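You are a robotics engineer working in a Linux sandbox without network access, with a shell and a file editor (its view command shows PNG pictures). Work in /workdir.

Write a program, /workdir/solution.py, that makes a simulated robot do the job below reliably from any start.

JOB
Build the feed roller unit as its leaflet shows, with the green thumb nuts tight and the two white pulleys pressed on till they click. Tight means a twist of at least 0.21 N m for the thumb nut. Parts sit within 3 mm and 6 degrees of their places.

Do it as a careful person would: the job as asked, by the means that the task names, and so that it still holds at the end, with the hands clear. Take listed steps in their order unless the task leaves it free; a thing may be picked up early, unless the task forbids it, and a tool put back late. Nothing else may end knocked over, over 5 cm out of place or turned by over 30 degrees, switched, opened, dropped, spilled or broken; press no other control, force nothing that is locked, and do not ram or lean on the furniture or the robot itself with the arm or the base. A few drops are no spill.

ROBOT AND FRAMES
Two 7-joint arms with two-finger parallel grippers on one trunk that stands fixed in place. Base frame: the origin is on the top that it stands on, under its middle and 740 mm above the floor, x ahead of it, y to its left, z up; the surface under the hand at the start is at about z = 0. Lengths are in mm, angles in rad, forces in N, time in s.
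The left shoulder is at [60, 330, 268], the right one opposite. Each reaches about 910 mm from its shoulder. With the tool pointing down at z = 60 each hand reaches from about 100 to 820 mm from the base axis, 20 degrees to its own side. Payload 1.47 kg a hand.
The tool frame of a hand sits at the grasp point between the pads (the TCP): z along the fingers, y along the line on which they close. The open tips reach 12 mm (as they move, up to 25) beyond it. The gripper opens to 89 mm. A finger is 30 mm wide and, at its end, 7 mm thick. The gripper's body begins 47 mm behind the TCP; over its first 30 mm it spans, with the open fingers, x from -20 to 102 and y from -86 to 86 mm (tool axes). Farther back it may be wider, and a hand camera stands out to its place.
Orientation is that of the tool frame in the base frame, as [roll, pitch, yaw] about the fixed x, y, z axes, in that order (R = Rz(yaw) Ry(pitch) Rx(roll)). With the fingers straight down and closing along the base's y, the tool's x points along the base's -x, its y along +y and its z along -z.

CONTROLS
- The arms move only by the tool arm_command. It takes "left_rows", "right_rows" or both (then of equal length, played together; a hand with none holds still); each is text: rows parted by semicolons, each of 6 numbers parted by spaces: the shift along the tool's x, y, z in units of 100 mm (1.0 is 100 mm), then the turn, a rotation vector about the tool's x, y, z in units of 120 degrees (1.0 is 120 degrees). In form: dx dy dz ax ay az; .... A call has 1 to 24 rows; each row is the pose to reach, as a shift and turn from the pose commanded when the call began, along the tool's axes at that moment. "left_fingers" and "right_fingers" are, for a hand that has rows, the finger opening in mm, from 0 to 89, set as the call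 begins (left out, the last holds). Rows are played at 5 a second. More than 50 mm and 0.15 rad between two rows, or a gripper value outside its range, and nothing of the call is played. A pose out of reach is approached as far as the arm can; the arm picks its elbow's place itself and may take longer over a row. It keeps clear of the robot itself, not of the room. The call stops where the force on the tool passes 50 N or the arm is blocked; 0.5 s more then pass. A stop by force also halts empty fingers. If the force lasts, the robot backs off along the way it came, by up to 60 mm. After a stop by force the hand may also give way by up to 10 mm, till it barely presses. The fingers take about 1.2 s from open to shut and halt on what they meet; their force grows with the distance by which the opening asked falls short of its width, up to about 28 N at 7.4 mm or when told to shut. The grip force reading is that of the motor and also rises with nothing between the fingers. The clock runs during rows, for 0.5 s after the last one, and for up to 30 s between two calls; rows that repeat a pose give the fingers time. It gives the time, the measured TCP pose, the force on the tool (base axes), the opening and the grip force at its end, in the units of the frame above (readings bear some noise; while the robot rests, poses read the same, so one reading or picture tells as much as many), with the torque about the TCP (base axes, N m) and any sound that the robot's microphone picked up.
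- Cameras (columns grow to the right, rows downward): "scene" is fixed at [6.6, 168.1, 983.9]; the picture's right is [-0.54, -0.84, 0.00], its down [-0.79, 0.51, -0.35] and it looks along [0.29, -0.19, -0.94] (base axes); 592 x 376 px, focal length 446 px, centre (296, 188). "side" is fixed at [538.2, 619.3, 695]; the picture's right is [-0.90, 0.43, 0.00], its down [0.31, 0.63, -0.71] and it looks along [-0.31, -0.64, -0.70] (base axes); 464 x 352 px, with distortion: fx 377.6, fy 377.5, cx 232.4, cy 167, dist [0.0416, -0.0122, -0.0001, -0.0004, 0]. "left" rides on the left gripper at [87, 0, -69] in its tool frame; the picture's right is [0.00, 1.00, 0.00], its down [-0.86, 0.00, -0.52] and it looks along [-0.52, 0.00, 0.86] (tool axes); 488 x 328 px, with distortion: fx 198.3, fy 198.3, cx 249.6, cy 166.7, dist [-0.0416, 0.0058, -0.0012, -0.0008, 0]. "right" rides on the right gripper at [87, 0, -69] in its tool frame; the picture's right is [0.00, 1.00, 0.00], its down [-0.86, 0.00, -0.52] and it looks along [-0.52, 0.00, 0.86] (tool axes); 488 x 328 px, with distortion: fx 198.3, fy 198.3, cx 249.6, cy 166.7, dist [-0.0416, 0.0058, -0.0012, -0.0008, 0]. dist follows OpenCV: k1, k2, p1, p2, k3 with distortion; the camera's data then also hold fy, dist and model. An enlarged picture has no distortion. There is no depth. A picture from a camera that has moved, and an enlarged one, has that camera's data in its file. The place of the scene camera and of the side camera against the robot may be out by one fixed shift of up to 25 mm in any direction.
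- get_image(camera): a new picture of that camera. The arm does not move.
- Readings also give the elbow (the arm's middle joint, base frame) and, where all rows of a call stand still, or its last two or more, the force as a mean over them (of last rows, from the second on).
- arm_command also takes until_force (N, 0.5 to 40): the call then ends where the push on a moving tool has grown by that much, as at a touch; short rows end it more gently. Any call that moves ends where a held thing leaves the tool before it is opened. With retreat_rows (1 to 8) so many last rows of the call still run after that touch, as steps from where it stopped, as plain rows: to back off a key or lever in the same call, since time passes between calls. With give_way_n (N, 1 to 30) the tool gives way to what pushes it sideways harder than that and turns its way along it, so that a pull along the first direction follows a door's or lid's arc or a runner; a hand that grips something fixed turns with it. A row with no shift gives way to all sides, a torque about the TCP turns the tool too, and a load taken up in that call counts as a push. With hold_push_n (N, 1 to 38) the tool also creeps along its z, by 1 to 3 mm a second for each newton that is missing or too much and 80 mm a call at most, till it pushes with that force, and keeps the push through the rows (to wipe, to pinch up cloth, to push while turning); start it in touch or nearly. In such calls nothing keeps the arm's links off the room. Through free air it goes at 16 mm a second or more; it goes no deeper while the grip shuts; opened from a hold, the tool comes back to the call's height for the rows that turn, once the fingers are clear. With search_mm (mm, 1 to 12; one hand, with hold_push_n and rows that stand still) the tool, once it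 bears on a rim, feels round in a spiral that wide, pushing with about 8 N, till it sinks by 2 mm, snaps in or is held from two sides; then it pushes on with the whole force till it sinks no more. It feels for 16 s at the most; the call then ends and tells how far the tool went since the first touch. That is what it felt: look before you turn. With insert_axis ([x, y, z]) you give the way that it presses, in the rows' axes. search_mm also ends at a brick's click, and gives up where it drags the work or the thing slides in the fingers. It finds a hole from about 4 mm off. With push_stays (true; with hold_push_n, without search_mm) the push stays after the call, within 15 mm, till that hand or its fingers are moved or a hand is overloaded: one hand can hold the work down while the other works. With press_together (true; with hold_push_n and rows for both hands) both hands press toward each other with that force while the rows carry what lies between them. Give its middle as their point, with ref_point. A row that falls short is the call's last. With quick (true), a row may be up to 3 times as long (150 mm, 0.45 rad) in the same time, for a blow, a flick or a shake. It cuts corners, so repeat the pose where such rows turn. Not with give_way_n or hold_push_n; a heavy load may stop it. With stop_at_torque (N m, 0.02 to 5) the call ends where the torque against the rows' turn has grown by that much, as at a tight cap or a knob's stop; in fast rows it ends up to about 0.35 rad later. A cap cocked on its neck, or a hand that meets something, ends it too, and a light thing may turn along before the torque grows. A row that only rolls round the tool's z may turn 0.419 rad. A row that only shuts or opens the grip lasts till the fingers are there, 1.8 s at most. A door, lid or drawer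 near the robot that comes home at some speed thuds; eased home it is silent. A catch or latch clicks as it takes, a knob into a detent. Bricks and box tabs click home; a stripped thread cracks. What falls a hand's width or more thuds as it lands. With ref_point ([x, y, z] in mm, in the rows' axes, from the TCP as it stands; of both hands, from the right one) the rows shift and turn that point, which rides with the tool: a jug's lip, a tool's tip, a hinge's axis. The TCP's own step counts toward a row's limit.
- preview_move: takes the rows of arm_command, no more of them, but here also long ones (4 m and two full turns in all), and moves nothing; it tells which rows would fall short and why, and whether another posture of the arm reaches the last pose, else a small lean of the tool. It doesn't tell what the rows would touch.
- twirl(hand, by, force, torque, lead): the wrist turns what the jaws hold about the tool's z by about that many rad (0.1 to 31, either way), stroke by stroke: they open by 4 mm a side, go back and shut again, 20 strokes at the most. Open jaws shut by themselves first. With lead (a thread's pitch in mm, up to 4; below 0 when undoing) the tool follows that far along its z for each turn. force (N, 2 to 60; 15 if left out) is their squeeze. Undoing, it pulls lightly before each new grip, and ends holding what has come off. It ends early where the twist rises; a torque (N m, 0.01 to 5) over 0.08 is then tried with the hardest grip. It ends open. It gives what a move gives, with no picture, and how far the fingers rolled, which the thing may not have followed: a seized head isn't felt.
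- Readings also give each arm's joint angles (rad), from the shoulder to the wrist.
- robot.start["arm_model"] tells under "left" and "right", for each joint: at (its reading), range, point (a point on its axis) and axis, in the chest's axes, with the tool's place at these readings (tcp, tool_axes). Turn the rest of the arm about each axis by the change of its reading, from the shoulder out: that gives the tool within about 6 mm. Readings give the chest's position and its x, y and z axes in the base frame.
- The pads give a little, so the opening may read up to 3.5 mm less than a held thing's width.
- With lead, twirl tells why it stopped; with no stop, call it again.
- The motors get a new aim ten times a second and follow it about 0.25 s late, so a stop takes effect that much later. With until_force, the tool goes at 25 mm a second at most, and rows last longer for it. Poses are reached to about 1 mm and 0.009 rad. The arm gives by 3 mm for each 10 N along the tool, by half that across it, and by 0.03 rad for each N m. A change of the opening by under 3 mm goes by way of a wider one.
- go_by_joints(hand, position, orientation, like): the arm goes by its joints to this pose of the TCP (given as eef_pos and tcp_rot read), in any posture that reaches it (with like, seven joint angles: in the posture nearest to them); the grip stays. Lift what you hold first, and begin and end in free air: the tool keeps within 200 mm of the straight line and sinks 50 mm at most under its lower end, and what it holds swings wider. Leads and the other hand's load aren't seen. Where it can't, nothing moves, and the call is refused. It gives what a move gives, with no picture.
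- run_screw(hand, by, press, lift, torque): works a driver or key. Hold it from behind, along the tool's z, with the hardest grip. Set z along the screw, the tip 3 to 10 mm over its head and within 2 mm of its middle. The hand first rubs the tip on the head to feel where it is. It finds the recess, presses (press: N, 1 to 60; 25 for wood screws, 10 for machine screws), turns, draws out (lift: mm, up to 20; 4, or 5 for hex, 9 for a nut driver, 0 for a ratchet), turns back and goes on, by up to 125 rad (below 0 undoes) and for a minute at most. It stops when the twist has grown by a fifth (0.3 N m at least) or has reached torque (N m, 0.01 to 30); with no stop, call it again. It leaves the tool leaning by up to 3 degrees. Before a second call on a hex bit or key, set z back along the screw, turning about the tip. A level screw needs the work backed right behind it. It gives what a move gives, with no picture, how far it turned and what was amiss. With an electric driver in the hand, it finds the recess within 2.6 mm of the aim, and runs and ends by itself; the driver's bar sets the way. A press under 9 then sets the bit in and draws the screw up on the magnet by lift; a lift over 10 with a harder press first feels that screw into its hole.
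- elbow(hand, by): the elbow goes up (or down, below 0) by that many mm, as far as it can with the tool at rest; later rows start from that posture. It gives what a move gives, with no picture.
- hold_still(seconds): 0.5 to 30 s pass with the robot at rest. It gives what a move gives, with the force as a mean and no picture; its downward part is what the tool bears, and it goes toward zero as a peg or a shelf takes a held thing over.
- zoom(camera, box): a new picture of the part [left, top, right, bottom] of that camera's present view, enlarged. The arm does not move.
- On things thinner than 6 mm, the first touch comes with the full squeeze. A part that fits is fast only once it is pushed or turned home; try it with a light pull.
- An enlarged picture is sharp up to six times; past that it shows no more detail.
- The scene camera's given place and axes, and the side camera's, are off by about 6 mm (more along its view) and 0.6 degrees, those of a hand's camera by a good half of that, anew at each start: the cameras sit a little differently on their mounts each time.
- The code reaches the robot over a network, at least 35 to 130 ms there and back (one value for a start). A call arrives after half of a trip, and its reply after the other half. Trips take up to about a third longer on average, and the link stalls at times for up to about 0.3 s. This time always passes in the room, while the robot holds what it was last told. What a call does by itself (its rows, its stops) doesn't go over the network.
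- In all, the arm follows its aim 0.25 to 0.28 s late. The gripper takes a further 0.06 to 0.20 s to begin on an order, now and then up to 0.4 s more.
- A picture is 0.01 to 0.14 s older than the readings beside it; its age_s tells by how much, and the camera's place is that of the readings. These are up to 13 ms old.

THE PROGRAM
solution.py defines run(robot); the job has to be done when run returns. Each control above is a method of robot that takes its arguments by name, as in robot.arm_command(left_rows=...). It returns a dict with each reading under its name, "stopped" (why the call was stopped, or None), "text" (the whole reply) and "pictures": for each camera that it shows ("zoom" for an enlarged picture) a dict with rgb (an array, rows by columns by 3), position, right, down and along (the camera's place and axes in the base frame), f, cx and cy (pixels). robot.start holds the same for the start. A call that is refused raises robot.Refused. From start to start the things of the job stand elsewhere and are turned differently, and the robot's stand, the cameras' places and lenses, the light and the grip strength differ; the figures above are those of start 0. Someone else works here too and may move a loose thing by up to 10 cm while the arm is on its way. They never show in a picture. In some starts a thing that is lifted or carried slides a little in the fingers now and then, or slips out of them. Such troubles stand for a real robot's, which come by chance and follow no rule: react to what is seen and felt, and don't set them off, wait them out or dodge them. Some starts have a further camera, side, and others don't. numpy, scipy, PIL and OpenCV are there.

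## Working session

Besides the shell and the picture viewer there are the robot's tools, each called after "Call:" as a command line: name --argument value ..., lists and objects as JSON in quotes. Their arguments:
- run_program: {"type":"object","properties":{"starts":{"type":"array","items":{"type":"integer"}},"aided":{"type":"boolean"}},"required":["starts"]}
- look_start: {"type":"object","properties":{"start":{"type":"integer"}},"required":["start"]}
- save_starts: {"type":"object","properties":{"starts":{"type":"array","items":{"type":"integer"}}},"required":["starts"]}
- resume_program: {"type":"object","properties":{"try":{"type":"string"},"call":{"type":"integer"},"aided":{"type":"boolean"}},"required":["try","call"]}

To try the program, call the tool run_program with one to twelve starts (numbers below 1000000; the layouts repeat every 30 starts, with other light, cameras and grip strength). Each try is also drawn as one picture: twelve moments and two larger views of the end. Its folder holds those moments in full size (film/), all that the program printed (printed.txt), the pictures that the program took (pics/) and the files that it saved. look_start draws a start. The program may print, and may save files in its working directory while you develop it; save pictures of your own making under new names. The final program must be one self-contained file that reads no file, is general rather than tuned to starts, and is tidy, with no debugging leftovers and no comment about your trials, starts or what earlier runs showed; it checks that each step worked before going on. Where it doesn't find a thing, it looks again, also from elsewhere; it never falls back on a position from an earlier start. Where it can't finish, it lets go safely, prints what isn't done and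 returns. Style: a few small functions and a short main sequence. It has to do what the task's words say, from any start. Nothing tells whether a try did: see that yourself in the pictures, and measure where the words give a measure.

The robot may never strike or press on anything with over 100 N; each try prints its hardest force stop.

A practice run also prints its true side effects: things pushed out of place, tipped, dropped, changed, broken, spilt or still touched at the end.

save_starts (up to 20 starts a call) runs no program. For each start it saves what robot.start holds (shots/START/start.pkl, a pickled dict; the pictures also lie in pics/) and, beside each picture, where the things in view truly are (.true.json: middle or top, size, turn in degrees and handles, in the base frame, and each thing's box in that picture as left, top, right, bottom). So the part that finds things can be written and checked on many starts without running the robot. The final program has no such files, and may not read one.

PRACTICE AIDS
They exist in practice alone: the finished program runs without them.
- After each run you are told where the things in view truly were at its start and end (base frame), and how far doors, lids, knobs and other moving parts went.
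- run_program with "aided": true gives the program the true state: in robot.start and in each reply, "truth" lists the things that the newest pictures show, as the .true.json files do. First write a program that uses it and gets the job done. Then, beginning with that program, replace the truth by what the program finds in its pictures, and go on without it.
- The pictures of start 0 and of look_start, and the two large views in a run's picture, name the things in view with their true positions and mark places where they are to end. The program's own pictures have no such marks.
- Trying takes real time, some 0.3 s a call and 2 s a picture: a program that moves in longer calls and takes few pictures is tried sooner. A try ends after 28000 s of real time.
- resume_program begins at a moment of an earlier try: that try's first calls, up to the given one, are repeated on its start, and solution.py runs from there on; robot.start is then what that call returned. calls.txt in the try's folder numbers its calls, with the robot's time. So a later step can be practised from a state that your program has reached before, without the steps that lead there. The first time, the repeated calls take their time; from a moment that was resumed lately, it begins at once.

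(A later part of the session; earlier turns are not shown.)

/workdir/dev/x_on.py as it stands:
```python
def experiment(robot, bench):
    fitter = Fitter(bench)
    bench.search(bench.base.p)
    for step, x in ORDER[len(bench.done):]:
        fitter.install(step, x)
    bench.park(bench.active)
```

```bash
cd /workdir; ls; wc -l src/* dev/*.py; cat xb.sh rb.sh
```

```text
__pycache__
dev
mont.py
pics
rb.sh
runs
shots
solution.py
src
start0
v
xb.sh
   126 src/10_head.py
   107 src/20_parts.py
   183 src/30_vision.py
   127 src/35_find.py
   150 src/40_arm.py
    86 src/45_grasp.py
   280 src/50_bench.py
   263 src/60_work.py
    12 src/70_main.py
     2 dev/_state.py
    27 dev/data.py
    56 dev/fit0.py
   112 dev/harness.py
    45 dev/lib0.py
    14 dev/load.py
    20 dev/mk_truth.py
    21 dev/t_blob.py
    29 dev/t_cal.py
     9 dev/t_cal2.py
    15 dev/t_crops.py
    33 dev/t_dims.py
    13 dev/t_flat.py
    24 dev/t_g.py
    32 dev/t_hint.py
     9 dev/t_id.py
    10 dev/t_id2.py
    14 dev/t_mos.py
     9 dev/t_pad.py
    12 dev/t_pl.py
    21 dev/t_plan.py
    10 dev/t_pole.py
    13 dev/t_sight.py
    16 dev/t_x.py
     6 dev/truth.py
    26 dev/x1.py
    17 dev/x2.py
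    24 dev/x3.py
    52 dev/x_common.py
    25 dev/x_map.py
     6 dev/x_on.py
     7 dev/x_truth.py
  2063 total
#!/bin/bash
# experiment build: xb.sh dev/x1.py
cd /workdir; { for f in src/[1-8]* "$@" dev/harness.py; do cat $f; echo; done; } > solution.py; python3 -m py_compile solution.py
#!/bin/bash
# resume build: rb.sh runs/017_start2 CALL [experiment.py]   (default experiment: carry on with the job)
cd /workdir; python3 - "$1" "$2" <<'P'
import sys, base64
d, n = sys.argv[1], int(sys.argv[2])
open('dev/_state.py', 'w').write('_STATE = %r\n_CALL = %d\n' % (base64.b64encode(open('%s/state%04d.pkl' % (d, n), 'rb').read()).decode(), n))
P
./xb.sh dev/_state.py ${3:-dev/x_on.py}
```

```bash
cd /workdir; cat src/10_head* src/20_parts* src/40_arm* src/45_grasp*
```

```text
"""Builds the feed roller unit.

Both hand cameras are calibrated on the base plate and survey the bench. Each
part is then measured from close by, stood upright if need be, carried over,
measured again in the fingers, fitted by touch and checked where it sits.
Lengths are in mm, angles in rad, forces in N.
"""
from collections import Counter, namedtuple
from functools import lru_cache
from itertools import product

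import cv2
import numpy as np
from scipy.optimize import least_squares
from scipy.spatial.transform import Rotation

X, Y, Z = np.eye(3)
DEG = np.pi / 180
LEVEL = X + Y
FLIP = np.diag([1.0, -1.0, -1.0])


# ---------------------------------------------------------------- geometry

class Pose(namedtuple("Pose", "p R")):
    """A place and a rotation matrix; a @ b is the pose b, given in a's frame."""

    def __matmul__(self, other):
        return Pose(self.p + self.R @ other.p, self.R @ other.R)

    def inverse(self):
        return Pose(-self.R.T @ self.p, self.R.T)

    def moved(self, shift):
        return Pose(self.p + shift, self.R)

    def carry(self, points):
        return self.p + points @ self.R.T

    @property
    def axis(self):
        return self.R[:, 2]


def unit(v):
    return v / (np.linalg.norm(v, axis=-1, keepdims=True) + 1e-12)


def apart(a, b):
    """The level distance between places."""
    return np.linalg.norm((a - b) * LEVEL, axis=-1)


def spin(vector):
    return cv2.Rodrigues(np.asarray(vector, float))[0]


def turn_between(start, end):
    """The rotation vector, in base axes, that takes one orientation to another."""
    return Rotation.from_matrix(end @ start.T).as_rotvec()


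def heading(angle):
    return np.array([np.cos(angle), np.sin(angle), 0.0])


def bearing(v):
    return np.arctan2(v[1], v[0])


def wrap(angle):
    return (angle + np.pi) % (2 * np.pi) - np.pi


def tilt_of(axis):
    return np.arccos(np.clip(axis[2], -1, 1))


def leaning(azimuth, tilt):
    """The orientation whose z leans by tilt toward azimuth."""
    return spin(Z * azimuth) @ spin(Y * tilt)


def pointing_down(yaw, pitch=0.0):
    """The tool's orientation with its camera side toward yaw, raised by pitch."""
    return leaning(yaw, -pitch) @ FLIP


def spread(reach, step):
    return np.arange(-(reach // step), reach // step + 1) * step


def grid(*ranges):
    return np.stack(np.meshgrid(*ranges, indexing="ij"), -1).reshape(-1, len(ranges))


def circle(radius, centre, count):
    """Points of a level circle, each followed by its tangent."""
    angle = (np.arange(count) + 0.5) * 2 * np.pi / count
    c, s, zero = np.cos(angle), np.sin(angle), np.zeros(count)
    return np.c_[centre + radius * np.c_[c, s, zero], -s, c, zero]


def segment(start, end, count):
    """Points of a straight edge, each followed by its tangent."""
    start, end = np.asarray(start, float), np.asarray(end, float)
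    share = (np.arange(count)[:, None] + 0.5) / count
    return np.c_[start + share * (end - start), np.tile(unit(end - start), (count, 1))]


class Block(namedtuple("Block", "centre half top yaw radius slope", defaults=(0.0, 0.0, 0.0))):
    """An obstacle: a rounded rectangle on the bench, with a top that may rise along its x."""

    def offsets(self, points):
        """How far points lie beside the block, and how far over its top."""
        dx, dy = points[..., 0] - self.centre[0], points[..., 1] - self.centre[1]
        c, s = np.cos(self.yaw), np.sin(self.yaw)
        x, y = c * dx + s * dy, c * dy - s * dx
        beside = np.hypot((np.abs(x) - self.half[0]).clip(0), (np.abs(y) - self.half[1]).clip(0)) - self.radius
        return beside, points[..., 2] - self.top - self.slope * (x + self.half[0]).clip(0, 2 * self.half[0])

    def gap(self, points):
        beside, over = self.offsets(points)
        return np.maximum(beside, over * 2 / (1 + 2 * self.slope))


# ------------------------------------------------------------------- parts

class Round:
    """A turned part: cylinders (radius, length) from foot to top, about its middle."""

    rolls = np.arange(0, 360, 12) * DEG

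    def __init__(self, name, steps, bore=0.0, hub=0.0, chamfer=0.7, reversible=False):
        self.name, self.bore, self.reversible = name, bore, reversible
        self.length = sum(length for _, length in steps)
        self.radius = max(radius for radius, _ in steps)
        levels = np.cumsum([0] + [length for _, length in steps]) - self.length / 2
        self.steps = np.c_[[radius for radius, _ in steps], levels[:-1], levels[1:]]
        rims = [(r, z, inward) for r, low, high in self.steps for z, inward in ((low, chamfer), (high, -chamfer))]
        rims += [(r, side * self.length / 2, -side * inward) for r, inward in ((bore, chamfer), (hub, 0)) if r
                 for side in (-1, 1)]
        self.rims = np.vstack([np.c_[circle(r, Z * z, count), np.full(count, inward)]
                               for r, z, inward in rims for count in [int(14 + 1.6 * r)]])
        self.width, self.long = 2 * self.radius, self.length > 50
        low, high = self.waist = self.steps[self.steps[:, 0].argmax(), 1:]
        self.skin = np.vstack([circle(0.85 * self.radius, Z * z, 16)[:, :3] for z in np.linspace(low + 1, high - 1, 4)])
        self.corners = grid([-self.radius, self.radius], [-self.radius, self.radius], [-self.length / 2, self.length / 2])

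    def outline(self, eye):
        """The rims and flanks seen from eye, as points and tangents in the part's frame."""
        foreshortening = np.linalg.norm(np.cross(self.rims[:, 3:6], unit(eye)), axis=1)
        edges = [self.rims[np.arange(len(self.rims)) * 0.618 % 1 < foreshortening]]
        for (radius, low, high), side in product(self.steps, (-1, 1)):
            foot = radius * heading(bearing(eye) + side * np.arccos(radius / max(np.hypot(*eye[:2]), radius)))
            count = min(int((high - low) * np.hypot(*unit(eye)[:2]) / 2.2), 16)
            edges.append(np.c_[segment(foot + Z * low, foot + Z * high, count), np.zeros(count)])
        edges = np.vstack(edges)
        edges = edges[~self.hides(edges[:, :3], eye)]
        return edges[:, :3] + edges[:, 6:] * Z, edges[:, 3:6]

    def hides(self, points, eye):
        ray, hidden = eye - points, np.zeros(len(points), bool)
        nearest = -(points[:, :2] * ray[:, :2]).sum(1) / (ray[:, :2] ** 2).sum(1)
        for radius, low, high in self.steps:
            first, last = np.sort((np.array([low + 0.1, high - 0.1]) - points[:, 2:]) / (ray[:, 2:] + 1e-9)).clip(0, 1).T
            passing = points[:, :2] + nearest.clip(first, last)[:, None] * ray[:, :2]
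            hidden |= (last > first) & (np.hypot(*passing.T) < radius - 0.1)
        return hidden

    def depth(self, R):
        """How far the part reaches below its middle when turned by R."""
        rise = R[2, 2]
        return (self.steps[:, :1] * np.sqrt(max(1 - rise ** 2, 0)) - self.steps[:, 1:] * rise).max()

    def block(self, pose):
        half = (np.hypot(*pose.axis[:2]) * self.length / 2, 0)
        return Block(pose.p, half, pose.p[2] + self.depth(-pose.R), bearing(pose.axis), self.radius)


class Plate:
    """A flat bar with holes (place along x, radius), about its middle."""

    rolls, reversible, long = (0.0, np.pi), True, False

    def __init__(self, name, size, holes=()):
        self.name, self.size = name, np.array(size, float)
        self.width, self.length, self.waist = size[1], size[2], (-size[2] / 2, size[2] / 2)
        self.corners = self.size / 2 * grid([-1, 1], [-1, 1], [-1, 1])
        rim = self.corners[[1, 5, 7, 3]]
        self.edges = np.vstack([segment(rim[k - 1], rim[k], 16 + 14 * (k % 2)) for k in range(4)]
                               + [circle(r, X * x + Z * (size[2] / 2 - 0.7), 20) for x, r in holes])

    def outline(self, eye):
        return self.edges[:, :3], self.edges[:, 3:]

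    def depth(self, R):
        return np.abs(R[2]) @ self.size / 2

    def block(self, pose):
        return Block(pose.p, self.size / 2, pose.p[2] + self.depth(pose.R), bearing(pose.R[:, 0]))


SHAFT_X, STUD_X, STUD_TOP, UNIT_TOP = 17.0, 66.0, 127.0, 122.0
BASE = Plate("base plate", (180, 80, 16), [(-SHAFT_X, 7.15), (SHAFT_X, 7.15)])
TOP = Plate("top plate", (164, 40, 10), [(-STUD_X, 4.4), (-SHAFT_X, 7.15), (SHAFT_X, 7.15), (STUD_X, 4.4)])
PAD = Plate("pad", (225, 150, 8))
RACK = Plate("pin rack", (84, 84, 15))
BUSH = Round("bronze bush", [(7, 9.5), (11, 9)], bore=4.15)
SHAFT = Round("roller shaft", [(4, 17), (5, 77), (4, 22), (3, 14)], chamfer=0.5)
ROLLER = Round("feed roller", [(15, 22)], bore=5.2, hub=9.5, chamfer=1.0, reversible=True)
SLEEVE = Round("short sleeve", [(9, 30)], bore=5.2, reversible=True)
PILLAR = Round("long pillar", [(8, 88)], bore=4.3, reversible=True)
NUT = Round("thumb nut", [(8, 6), (14.8, 10)], bore=4.1, chamfer=0.6)
PULLEY = Round("pulley", [(13, 14)], bore=3.0, chamfer=0.2, reversible=True)

# The leaflet's steps: the part, its places along the base plate, the height of its middle
# over the base plate's top when it is home, and the height at which its foot first engages.
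Step = namedtuple("Step", "shape places middle mouth")
ON_SHAFTS, ON_STUDS = (SHAFT_X, -SHAFT_X), (STUD_X, -STUD_X)
STEPS = [Step(BUSH, ON_SHAFTS, -0.25, 0), Step(SHAFT, ON_SHAFTS, 57, 9), Step(ROLLER, ON_SHAFTS, 20, 122),
         Step(SLEEVE, ON_SHAFTS, 46, 122), Step(ROLLER, ON_SHAFTS, 72, 122), Step(PILLAR, ON_STUDS, 44, 111),
         Step(TOP, (0.0,), 93, 111), Step(NUT, ON_STUDS, 106, 111), Step(BUSH, ON_SHAFTS, 97.75, 122),
         Step(PULLEY, ON_SHAFTS, 115, 122)]
KIT = Counter(step.shape for step in STEPS for _ in step.places)

# Lowest and highest tint against the bench (log red/green, log green/blue), and log brightness against the surround.
TINTS = {BASE: ((-0.7, -0.15), (-0.17, 0.17)), TOP: ((-2, -2), (-0.2, -0.18)), PAD: ((-0.05, 0.1), (0.45, 0.8)),
         BUSH: ((-0.05, 0.1), (0.6, 1.6)), ROLLER: ((0.25, 0.1), (2, 2)), SLEEVE: ((-0.2, -0.3), (0.25, 0.25)),
         NUT: ((-3, 0.1), (-0.25, 2)), PULLEY: ((-0.15, -0.15), (0.2, 0.2)),
         PILLAR: ((-0.2, -0.3), (0.3, 0.45)), SHAFT: ((-0.2, -0.3), (0.35, 0.6))}
TINTS[RACK] = TINTS[PAD]
SHADES = {SLEEVE: (-9, -0.25), PULLEY: (0, 9)}
# --------------------------------------------------------------------- arm

class Trouble(Exception):
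    """A step went wrong in a way that calls for another look and another try."""


class Stuck(Exception):
    """A step cannot be finished."""


def tip_reach(width):
    """How far the finger tips stand beyond the TCP at that opening."""
    return np.sqrt(56.3 ** 2 - ((width - 17) / 2) ** 2) - 31.0


@lru_cache(maxsize=None)
def gripper(width, spacing=7):
    """Points on the gripper's and wrist's surface, in the tool frame."""
    tip, w = tip_reach(width), width / 2
    boxes = [((-15, w, tip - 42), (15, w + 7, tip), 1), ((-9, w + 7, tip - 47), (9, w + 13, tip - 11), 1),
             ((-16, w + 7, -47), (16, w + 24, tip - 43), 1), ((-16, w + 24, -60), (16, w + 38, tip - 53), 1),
             ((-16, w + 38, -85), (16, w / 1.5 + 57, -38), 1), ((-20, 0, -120), (32, 52, -47), 1),
             ((-57, 0, -118), (-33, 22, -82), 1), ((32, 0, -120), (80, 17, -88), 1),
             ((70, 0, -97), (108, 17, -66), 1), ((-42, 0, -310), (42, 48, -120), 3)]
    points = []
    for low, high, coarse in boxes:
        inside = grid(*(np.linspace(a, b, int((b - a) / spacing / coarse) + 2) for a, b in zip(low, high)))
        points.append(inside[((inside == low) & [True, False, True] | (inside == high)).any(1)
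                             | (inside[:, 1] == w)])
    return np.vstack([np.vstack(points), np.vstack(points) * (1, -1, 1)])


Load = namedtuple("Load", "shape held")


class Arm:
    """One arm with its gripper and camera, and the load that it holds."""

    def __init__(self, robot, side):
        self.robot, self.side, self.load = robot, side, None
        self.sign = 1 if side == "left" else -1
        self.shoulder = np.array([60.0, 330.0 * self.sign, 268.0])
        self.note(robot.start)
        self.lens = robot.start["pictures"][side]
        self.mount = self.pose.inverse() @ camera_pose(self.lens)
        self.error, self.grey, self.base = np.zeros(6), np.ones(3), None

    def note(self, reply, aim=None):
        """Takes in a reply's readings; the aim stands unless the tool was held back from it."""
        names = ("eef_pos", "tcp_rot", "force", "wrist_torque", "grip_width")
        place, angles, self.force, self.torque, self.width = (np.array(reply[f"{self.side}_{n}"]) for n in names)
        self.pose = Pose(place, Rotation.from_euler("xyz", angles).as_matrix())
        self.arrived = aim is not None and not reply["stopped"] and np.linalg.norm(aim.p - place) < 7
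        self.aim = aim if self.arrived else self.pose
        self.heard = reply.get("heard") or ""
        if self.load and self.width < 3:
            lost, self.load = self.load.shape, None
            raise Trouble(f"the {lost.name} slipped out of the fingers")
        return reply

    def hull(self, spacing):
        """Points on the hand, with its fingers open and shut, and on its load."""
        load = [self.load.held.carry(self.load.shape.corners)] if self.load else []
        return np.vstack([gripper(89, spacing), gripper(17, spacing), *load])

    def command(self, poses, fingers=None, **options):
        rows = [np.r_[step.p / 100, turn_between(np.eye(3), step.R) / (120 * DEG)]
                for step in (self.aim.inverse() @ pose for pose in poses)]
        options[self.side + "_rows"] = "; ".join(" ".join(f"{value:.5f}" for value in row) for row in rows)
        if fingers is not None:
            options[self.side + "_fingers"] = float(fingers)
        return self.note(self.robot.arm_command(**options), None if "hold_push_n" in options else poses[-1])

    def move(self, target, step=30.0, **options):
        """Goes straight to the target; tells whether it got there."""
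        while True:
            shift, turn = target.p - self.aim.p, turn_between(self.aim.R, target.R)
            count = int(max(np.linalg.norm(shift) / step, np.linalg.norm(turn) / 0.13)) + 1
            self.command([Pose(self.aim.p + shift * k / count, spin(turn * k / count) @ self.aim.R)
                          for k in range(1, min(count, 24) + 1)], **options)
            if count <= 24 or not self.arrived:
                return self.arrived

    def shift(self, by, step=30.0, **options):
        return self.move(self.aim.moved(by), step, **options)

    def grip(self, width):
        return self.command([self.aim], fingers=width)

    def feel(self, push, reach):
        """Presses straight down and feels round for the way in."""
        return self.command([self.aim], hold_push_n=push, search_mm=reach, insert_axis=(-self.aim.R[2]).tolist())

    def twirl(self, **options):
        return self.note(self.robot.twirl(hand=self.side, **options))

    def posture(self, pose):
        """Joint angles for the pose with the elbow up and the arm in one plane."""
        wrist = pose.p - 247 * pose.axis - self.shoulder
        azimuth, out = bearing(wrist), np.hypot(*wrist[:2]) - 76
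        bend = np.arccos(np.clip((out ** 2 + wrist[2] ** 2 - 297.7 ** 2 - 351.2 ** 2) / (2 * 297.7 * 351.2), -0.92, 1))
        lift = np.arctan2(out, wrist[2]) - np.arctan2(351.2 * np.sin(bend), 297.7 + 351.2 * np.cos(bend)) - 0.178
        fold = bend + 0.401
        nod = np.pi - lift - fold - np.arcsin(pose.axis @ heading(azimuth))
        roll = wrap(bearing(pose.R[:, 1]) + np.pi / 2 - azimuth)
        return np.array([-self.sign * azimuth, lift, 0, fold, 0, nod, self.sign * roll])

    def strain(self, pose):
        """How awkward the pose is for the arm; infinite if it is out of reach."""
        wrist = pose.p - 247 * pose.axis - self.shoulder
        out = np.hypot(*wrist[:2])
        span = np.hypot(out - 76, wrist[2])
        first, *_, nod, roll = self.posture(pose)
        if out < 130 or not 150 < span < 632 or abs(roll) > 2.85 or abs(first) > 2.6 or not -1.0 < nod < 2.6:
            return np.inf
        return max(0, 260 - out) / 50 + max(0, span - 570) / 40 + max(0, abs(roll) - 2.0)

    def swing(self, target):
        """Goes to the target by the joints; tells whether it could."""
        angles = Rotation.from_matrix(target.R).as_euler("xyz")
        try:
            self.note(self.robot.go_by_joints(hand=self.side, position=target.p.tolist(), orientation=angles.tolist(),
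                                              like=self.posture(target).tolist()), target)
        except self.robot.Refused:
            return False
        return self.arrived

    def look(self, point, size):
        """An enlarged picture, about size mm high at the point."""
        x, y, depth = (self.pose @ self.mount).inverse().carry(point)
        half = np.clip(size / depth * self.lens["f"] / 2, 27, 164) * np.array([488 / 328, 1])
        bent = 1 + self.lens["dist"][0] * (x * x + y * y) / depth ** 2
        middle = np.array([self.lens["cx"], self.lens["cy"]]) + self.lens["f"] * bent * np.array([x, y]) / depth
        middle = middle.clip(half, np.array([488, 328]) - half)
        box = np.r_[middle - half, middle + half].round().astype(int).tolist()
        return View(self.robot.zoom(camera=self.side, box=box)["pictures"]["zoom"], depth, self.error, self.grey)

    def sights(self, eye, point):
        """Tool poses that put the camera at eye with the point in clear view, each with a cost."""
        options = []
        for yaw, pitch in product(range(0, 360, 15), range(-24, 40, 12)):
            R = pointing_down(yaw * DEG, pitch * DEG)
            x, y, z = unit(point - eye) @ R
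            offside = np.hypot(np.arctan2(-x, z) / DEG - 17, np.arcsin(y) / DEG / 2) / 8
            pose = Pose(eye - R @ self.mount.p, R)
            if offside < 2 and self.strain(pose) < np.inf:
                turn = np.linalg.norm(turn_between(self.aim.R, R))
                options.append((offside ** 2 + abs(pitch) / 30 + 0.4 * turn + self.strain(pose), pose))
        return options


# ----------------------------------------------------------- planning grips

SHOULDERS = np.array([(60.0, 330.0, 262.0), (60.0, -330.0, 262.0)])
ROBOT_BLOCKS = [Block((0, 0), (0, 0), 46, radius=52), Block((15, 0), (40, 35), 102),
                Block((0, 0), (0, 0), 2000, radius=30),
                *(Block(shoulder, (0, 0), 14, radius=65) for shoulder in SHOULDERS),
                *(Block(shoulder, (0, 0), 260, radius=55) for shoulder in SHOULDERS)]
SPARE = 8

Grip = namedtuple("Grip", "cost arm tool held pitch")


def crowding(poses, points, blocks):
    """For each tool pose, a cost for the nearness of its points to things; infinite if they may touch."""
    clouds = np.array([pose.carry(points) for pose in poses], np.float32)
    middle, lowest = poses[0].p, clouds[..., 2].min(0)
    reach = apart(clouds, middle).max(0) + 20
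    gaps = [2 * clouds[..., 2].min(1)]
    gaps += [np.linalg.norm(clouds - shoulder, axis=-1).min(1) - 108 for shoulder in SHOULDERS
             if apart(shoulder, middle) < reach.max() + 108]
    for block in blocks:
        near = (reach > block.offsets(middle)[0]) & (lowest < block.top + 300 * block.slope + 10)
        if near.any():
            gaps.append(block.gap(clouds[:, near]).min(1))
    gaps = np.array(gaps)
    return np.where(gaps < 1.5, np.inf, 10 / gaps.clip(1.5, 20) - 0.5).sum(0)


@lru_cache(maxsize=None)
def holds(shape, pitch):
    """The part's possible poses in the shut fingers, its axis pitched by so many degrees, with a cost for each."""
    R, tip, (low, high) = spin(Y * pitch * DEG) @ FLIP, tip_reach(shape.width), shape.waist
    waist = Z * np.arange(low + 0.25, high, 0.5)[:, None]
    anchor = R @ Z * (high - min((high - low) / 2, 12))
    enough = 20 if shape.long else min(10, 0.6 * (high - low))
    options = []
    flat = isinstance(shape, Plate)
    sideways = range(-36, 37, 9) if flat else range(-24, 25, 3) if pitch else [0]
    for x, depth in product(sideways, range(-12, 24, 2 if pitch and not flat else 1)):
        held = Pose(np.array([x, 0, tip - depth]) - anchor, R)
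        along, _, down = held.carry(waist).T - [[x * flat], [0], [0]]
        inside = (np.minimum(15 - np.abs(along), tip - down) / 4).clip(0, 1) * (down > tip - 40)
        if inside.sum() > 5 and held.carry(shape.corners)[:, 2].min() > -42:
            under_foot = -shape.length / 2 - held.inverse().carry(grid([-15, 15], [0], [tip]))[:, 2].min()
            drop = max(0, under_foot + 2) if abs(pitch) < 75 else 0
            off_middle = abs(np.average(along, weights=inside) + x * flat)
            options.append((8 / min(inside.sum() / 2, enough) + depth / 50 + off_middle / 20 + (drop / 3) ** 2, held))
    return sorted(options, key=lambda option: option[0])[:60]


def grips(part, arms, blocks, pitches):
    """Ways for the arms to take hold of the part where it rests, the best first."""
    shape, hand, options = part.shape, gripper(part.shape.width + SPARE), []
    tips = grid([-15, -5, 5, 15], np.outer([-1, 1], (shape.width + SPARE) / 2 + np.array([0, 7])).ravel(),
                [tip_reach(shape.width)])
    for end, roll, pitch in product([np.eye(3), FLIP][:1 + shape.reversible], shape.rolls, pitches):
        costs, helds = zip(*holds(shape, pitch))
        R = part.pose.R @ end @ spin(Z * roll) @ helds[0].R.T
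        if R[2, 2] > -0.4 or abs(R[2, 1]) > 0.55:
            continue
        tools = [Pose(part.pose.p - R @ held.p, R) for held in helds]
        costs = costs + crowding(tools, tips, blocks)
        k = costs.argmin()
        cost = costs[k] + 3 * R[2, 1] ** 2 + 2 * (1 + R[2, 2]) + crowding([tools[k]], hand, blocks)[0] / 2
        options += [Grip(cost + arm.strain(tools[k]), arm, tools[k], helds[k], pitch) for arm in arms]
    return sorted((grip for grip in options if grip.cost < np.inf), key=lambda grip: grip.cost)


def deliveries(shape, held, seat, blocks, most_drop):
    """Tool poses from which the held part can be let go at its seat or a little over it, each with a cost."""
    options, opening = [], shape.width + SPARE
    drops = np.r_[0:min(most_drop, 4), 4:most_drop + 1:3]
    for roll in shape.rolls:
        turned = spin(Z * roll) @ seat.R
        tools = [Pose(seat.p + Z * drop, turned) @ held.inverse() for drop in drops]
        if tools[0].R[2, 2] < -0.3:
            costs = crowding(tools, gripper(opening), blocks) / 2 + drops / 4
            options.append((costs.min() + 2 * (1 + tools[0].R[2, 2]), tools[costs.argmin()]))
    return options


def easiest(arm, options):
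    """The tool poses that the arm can take, with what they cost it, the best first."""
    options = [(cost + arm.strain(tool), tool) for cost, tool in options]
    return sorted((option for option in options if option[0] < np.inf), key=lambda option: option[0])
```

```bash
cd /workdir; cat src/50_bench*
```

```text
# ------------------------------------------------------------------- bench

SURVEY = [(400, 850), (130, 760), (400, 600), (60, 520), (400, 350), (190, 330), (400, 110), (110, 130)]
PARKING = [(110.0, 810.0, 400.0), (130.0, 680.0, 400.0), (350.0, 600.0, 420.0)]
TALL_THINGS = Block((300, 0), (300, 1000), 200)


def without(fits, fit):
    return [other for other in fits if other is not fit]


def size_of(shape):
    """How much of the scene a close picture of the part should take in."""
    return 130 if shape is TOP else max(60, shape.length)


def seat_on(base, step, x):
    """Where a part belongs on a base plate with that pose."""
    return Pose(base.carry(np.array([x, 0, BASE.length / 2 + step.middle])), base.R)


class Bench:
    """The arms, what is known to stand around them, and safe ways of moving and looking."""

    def __init__(self, robot):
        self.arms, self.active = [Arm(robot, "left"), Arm(robot, "right")], None
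        self.base, self.fixtures = None, [TALL_THINGS]
        self.loose, self.done, self.hints, self.refuted = [], [], [], []

    def fitted(self):
        return [Fit(step.shape, seat_on(self.base, step, x), 1.0) for step, x in self.done]

    def blocks(self, but=None):
        blocks = [fit.shape.block(fit.pose) for fit in without(self.loose + self.fitted() + self.hints, but)]
        if self.base is not None:
            blocks += [Block(self.base.carry(X * x), (0, 0), STUD_TOP, radius=4) for x in ON_STUDS]
            blocks.append(BASE.block(self.base))
        return self.fixtures + blocks + ROBOT_BLOCKS

    def safe_height(self, arm, target):
        """The height of the TCP at which the hand and its load clear everything on the way."""
        ends = [pose.p - arm.shoulder for pose in (arm.aim, target)]
        way = [arm.shoulder * LEVEL + radius * heading(azimuth) for radius, azimuth in
               np.linspace(*[(np.hypot(*end[:2]), bearing(end)) for end in ends], 12)]
        points = np.vstack([arm.hull(60) @ pose.R.T for pose in (arm.aim, target)])
        points = np.vstack([points @ spin(Z * k * np.pi / 5) for k in range(10)]) + np.array(way)[:, None]
        height = 100 - points[..., 2].min()
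        for beside, over in (block.offsets(points) for block in self.blocks()[:-len(ROBOT_BLOCKS)]):
            height = max(height, 30 - over[beside < 35].min(initial=np.inf))
        return height

    def perches(self, arm, pose, height):
        """Poses at that height with a straight, free way to the pose: first the one right over it."""
        top, options = pose.moved(Z * max(height - pose.p[2], 0)), []
        yield top
        for reach, k in product((60, 130) if height > pose.p[2] + 10 else (), range(8)):
            perch = top.moved(reach * heading(k * np.pi / 4))
            way = [pose.moved((perch.p - pose.p) * share) for share in (1, 0.8, 0.6, 0.4, 0.2)]
            room = min(apart(perch.p, place) for place in (*SHOULDERS, 0 * X))
            options.append((crowding(way, arm.hull(15), self.blocks()).mean() + reach / 100 + 400 / room, perch))
        yield from (perch for _, perch in easiest(arm, options)[:5])

    def rise(self, arm, height):
        return arm.aim.p[2] > height - 5 or any(map(arm.move, self.perches(arm, arm.aim, height)))

    def travel(self, arm, target):
        """Rises, swings over and comes down to the target; tells whether the arm got there."""
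        if self.active not in (None, arm):
            self.park(self.active)
        self.active = arm
        height = self.safe_height(arm, target)
        return (self.rise(arm, height) and any(map(arm.swing, self.perches(arm, target, height)))
                and (height <= target.p[2] or arm.move(target, 20)))

    def park(self, arm):
        """Takes the arm out to its own side."""
        self.rise(arm, 330)
        places = (np.array([x, y * arm.sign, z]) for x, y, z in PARKING)
        if not any(arm.swing(Pose(place, pointing_down(1.4 * arm.sign))) for place in places):
            raise Trouble(f"the {arm.side} arm cannot get out of the way")
        self.active = None

    def ready_arms(self):
        return [arm for arm in self.arms if arm.base is not None]

    def handiest(self, place):
        """The arm that looks best at that place."""
        def cost(arm):
            away = apart(place, arm.shoulder)
            return max(300 - away, 0, 3 * (away - 520)) + away / 10 - 60 * (arm is self.active)

        return min(self.ready_arms(), key=cost)

    def clear_sights(self, arm, eye, point):
        options = arm.sights(eye, point)
        if not options:
            return []
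        near = crowding([pose for _, pose in options], arm.hull(20), self.blocks())
        return [option for option, cost in zip(options, near) if cost < 0.5]

    def observe(self, arm, point, offset, size):
        """A picture of the point from about that offset, or from the nearest place that the arm can take."""
        for k in range(6):
            eye = point + offset + Z * 15 * k
            out = (eye - arm.shoulder) * LEVEL
            eye += unit(out) * np.clip(450 - np.linalg.norm(out), -45 * k, 45 * k)
            for _, pose in sorted(self.clear_sights(arm, eye, point), key=lambda option: option[0])[:2]:
                if self.travel(arm, pose):
                    return [arm.look(point, size)]
        return []

    def overlook(self, arm, place, offset=0.0):
        """A survey picture of the bench round that place."""
        out = (place - arm.shoulder) * LEVEL
        away = np.linalg.norm(out)
        return self.observe(arm, place, offset + Z * 500 + unit(out) * (np.clip(away, 330, 560) - away), 380)

    def calibrate(self, arm):
        """Views the base plate in as many different ways as the arm allows, and fits the camera to them."""
        middle = self.base.p
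        eyes = [middle + Z * 280 + 140 * heading(k * np.pi / 4) for k in range(8)] + [middle + Z * 290]
        poses = [pose for eye in eyes for _, pose in self.clear_sights(arm, eye, middle) if arm.strain(pose) < 1.5]
        if len(poses) < 20:
            return
        traits = np.array([np.r_[pose.R[:, 0], 2 * pose.axis, 3 * unit((pose @ arm.mount).inverse().carry(middle))]
                           for pose in poses])
        novelty, chosen = np.linalg.norm(traits - traits.mean(0), axis=1), []
        for _ in range(9):
            chosen.append(poses[novelty.argmax()])
            likeness = np.linalg.norm(traits - traits[novelty.argmax()], axis=1)
            novelty = np.minimum(novelty + 9 * (len(chosen) == 1), likeness)
        chosen.sort(key=lambda pose: arm.posture(pose)[6])
        views = [arm.look(middle, 190) for pose in chosen if self.travel(arm, pose)]
        if len(views) > 5:
            error, fit = calibrate(views, self.base)
            if fit.score > 0.45:
                arm.error, arm.base, self.base = error, fit.pose, fit.pose

    def survey(self, offset):
        """Maps the bench, calibrates the cameras and takes stock of the parts."""
        tiles = {}
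        for arm in self.arms:
            tiles[arm] = sum((self.overlook(arm, np.array([x, y * arm.sign, 0.0]), offset) for x, y in SURVEY), [])
            arm.grey = bench_colour(tiles[arm])
            for view in tiles[arm]:
                view.grey = arm.grey
        views = sum(tiles.values(), [])
        self.base = best(plates(views, BASE)).pose
        if self.base is None:
            raise Trouble("the base plate is not to be seen")
        boards = leaflets(views)
        self.fixtures = boards + [Block(self.base.p + 60 * X, (130, 330), 142)]
        for arm in self.arms[::-1]:
            self.calibrate(arm)
            for view in tiles[arm]:
                view.correct(arm.error)
        if not self.ready_arms():
            raise Trouble("the base plate cannot be measured")
        pads = [pad.pose for pad in plates(views, PAD, self.base.p)[:2]]
        racks = [rack.pose for rack in plates(views, RACK, self.base.p) if rack.score > 0.55]
        self.fixtures = [*boards, *map(PAD.block, pads), *map(RACK.block, racks),
                         *(Block(rack.p, (31, 31), 55, bearing(rack.R[:, 0])) for rack in racks)]
        self.follow(self.corner_hints(pads))
        self.follow(self.hints_in(views, 370))

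    def track(self, arm, views):
        """Follows the base plate, should these views show that it has shifted."""
        poses = [Pose(arm.base.p, spin(Z * turn) @ arm.base.R) for turn in spread(0.2, 0.02)]
        rough = scan(views, BASE, poses, grid(spread(20, 0.8), spread(20, 0.8), [0.0]))[0].pose
        fit = refine(views, BASE, rough, (2, 2, 0, 0, 0, 0.02))
        ends = np.outer(ON_STUDS, X)
        log("   base", _fmt(fit), (fit.pose.carry(ends) - arm.base.carry(ends))[:, :2].ravel())
        if fit.score > 0.35 and apart(fit.pose.carry(ends), arm.base.carry(ends)).max() > 1.0:
            change = fit.pose @ arm.base.inverse()
            self.base = change @ self.base
            for each in self.ready_arms():
                each.base = change @ each.base

    def inspect(self, arm, step, x):
        """Measures the base plate anew and looks for the part on or over its seat."""
        shape, wide, close = step.shape, [], []
        for along in (0, 70):
            seat = seat_on(arm.base, step, x)
            for side in (1, -1):
                offset = seat.R @ (along * np.sign(x or side), side * 110, 290 - seat.p[2] / 2)
                for view in self.observe(arm, seat.p, offset, size_of(shape) + 25):
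                    close.append(view)
                    wide.append(arm.look(arm.base.p, 200))
            if len(close) < 2:
                continue
            self.track(arm, wide)
            seat = seat_on(arm.base, step, x)
            shifts = grid(spread(1.6, 0.8), spread(1.6, 0.8), np.arange(-4, step.mouth - step.middle + shape.length, 0.7))
            fit = refine(close, shape, scan(close, shape, [seat], shifts)[0].pose, (1, 1, 2, 0.01, 0.01, 0.005))
            if fit.score * max(view.likeness(shape, fit.pose) for view in close) > 0.4:
                return fit
        return None

    # ------------------------------------------------------- keeping stock

    def corner_hints(self, pads):
        """The long parts stand in corners of the pads, the shafts on the side of the base plate."""
        hints = []
        for pad, x, y in product(pads, (-90, 90), (-56, 56)):
            corner = pad.carry(np.array([x, y, PAD.length / 2]))
            shape = SHAFT if abs(corner[1] - self.base.p[1]) < abs(pad.p[1] - self.base.p[1]) else PILLAR
            hints.append(Fit(shape, Pose(corner + Z * shape.length / 2, np.eye(3)), corner[0] / 1000))
        return hints

    def missing(self):
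        return KIT - Counter(fit.shape for fit in self.loose + self.fitted())

    def hints_in(self, views, within):
        """What the survey pictures show of the missing parts, that far to each side of the base plate."""
        shapes = [shape for shape in self.missing() if shape is not TOP]
        area = Block((300, self.base.p[1]), (390, within), 0)
        solids = [block for block in self.blocks() if block.radius or block.slope or block.top > 30]
        hints = distinct([fit for view in views for fit in sightings(view, shapes, area, solids)])
        return hints + (plates(views, TOP, self.base.p) if views and TOP in self.missing() else [])

    def known(self, fit):
        """Whether that place has been accounted for."""
        others = self.loose + self.fitted() + [other for other in self.refuted if other.shape is fit.shape]
        return any(apart(fit.pose.p, other.pose.p) < 9 for other in others if (other.shape is TOP) == (fit.shape is TOP))

    def follow(self, hints):
        """Looks closely at the likeliest hints till nothing is missing or none is left."""
        hints = sorted(hints, key=lambda hint: -hint.score)
        while True:
            hints = [hint for hint in hints if not self.known(hint)]
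            self.hints = [hint for shape, count in self.missing().items()
                          for hint in [hint for hint in hints if hint.shape is shape][:count]]
            if not self.hints:
                return
            here = self.active.aim.p if self.active else self.base.p
            hint = min(self.hints, key=lambda hint: (self.handiest(hint.pose.p) is not self.active, apart(hint.pose.p, here)))
            part = self.examine(hint)
            if part and not self.known(part):
                self.loose.append(part)
                if part.shape is SHAFT and tilt_of(part.pose.axis) < 0.1:
                    self.fixtures.append(Block(part.pose.p, (0, 0), 25, radius=12))
            else:
                self.refuted.append(hint)
            hints = without(hints, hint)

    def examine(self, hint):
        """The missing part that close views show at a hint, if any."""
        place, views = hint.pose.p, []
        arm = self.handiest(place)
        out = unit((place - arm.shoulder) * LEVEL)
        shapes = [shape for shape in self.missing() if shape is not TOP and shape.long == hint.shape.long]
        size = 170 if hint.shape is TOP else max(80, hint.shape.length * (0.9 + 0.3 * np.hypot(*hint.pose.axis[:2])))
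        for way, enough in ((np.cross(Z, out), 0.62), (out, 0.5)):
            for side in (1, -1):
                views += self.observe(arm, place, Z * (265 - place[2] / 2) + 75 * side * way, size)
            if len(views) < 2:
                continue
            if hint.shape is TOP:
                part = best(identify_plate(views, TOP, hint.pose))
            else:
                part = best(fit for shape in shapes for toppled in {False, way is out}
                            for fit in identify(views, shape, hint.pose, toppled))
            if part.score > enough:
                return part
        return None

    def search(self, place):
        """Looks for missing parts, first round that place, then all over and from other sides."""
        spots = [self.base.p * Y + spot for spot in grid([80.0, 390.0], [-400.0, -130.0, 130.0, 400.0], [0.0])]
        spots = [place * LEVEL] + sorted(spots, key=lambda spot: apart(spot, place))
        for offset, within in ((0 * X, 450), (110 * Y, 550), (-110 * Y, 650)):
            faint = []
            for spot in spots:
                if not self.missing():
                    return
                faint += self.hints_in(self.overlook(self.handiest(spot), spot, offset), within)
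                self.follow([hint for hint in faint if hint.score > 0.35])
            self.follow(distinct(faint))
            self.refuted = []
```

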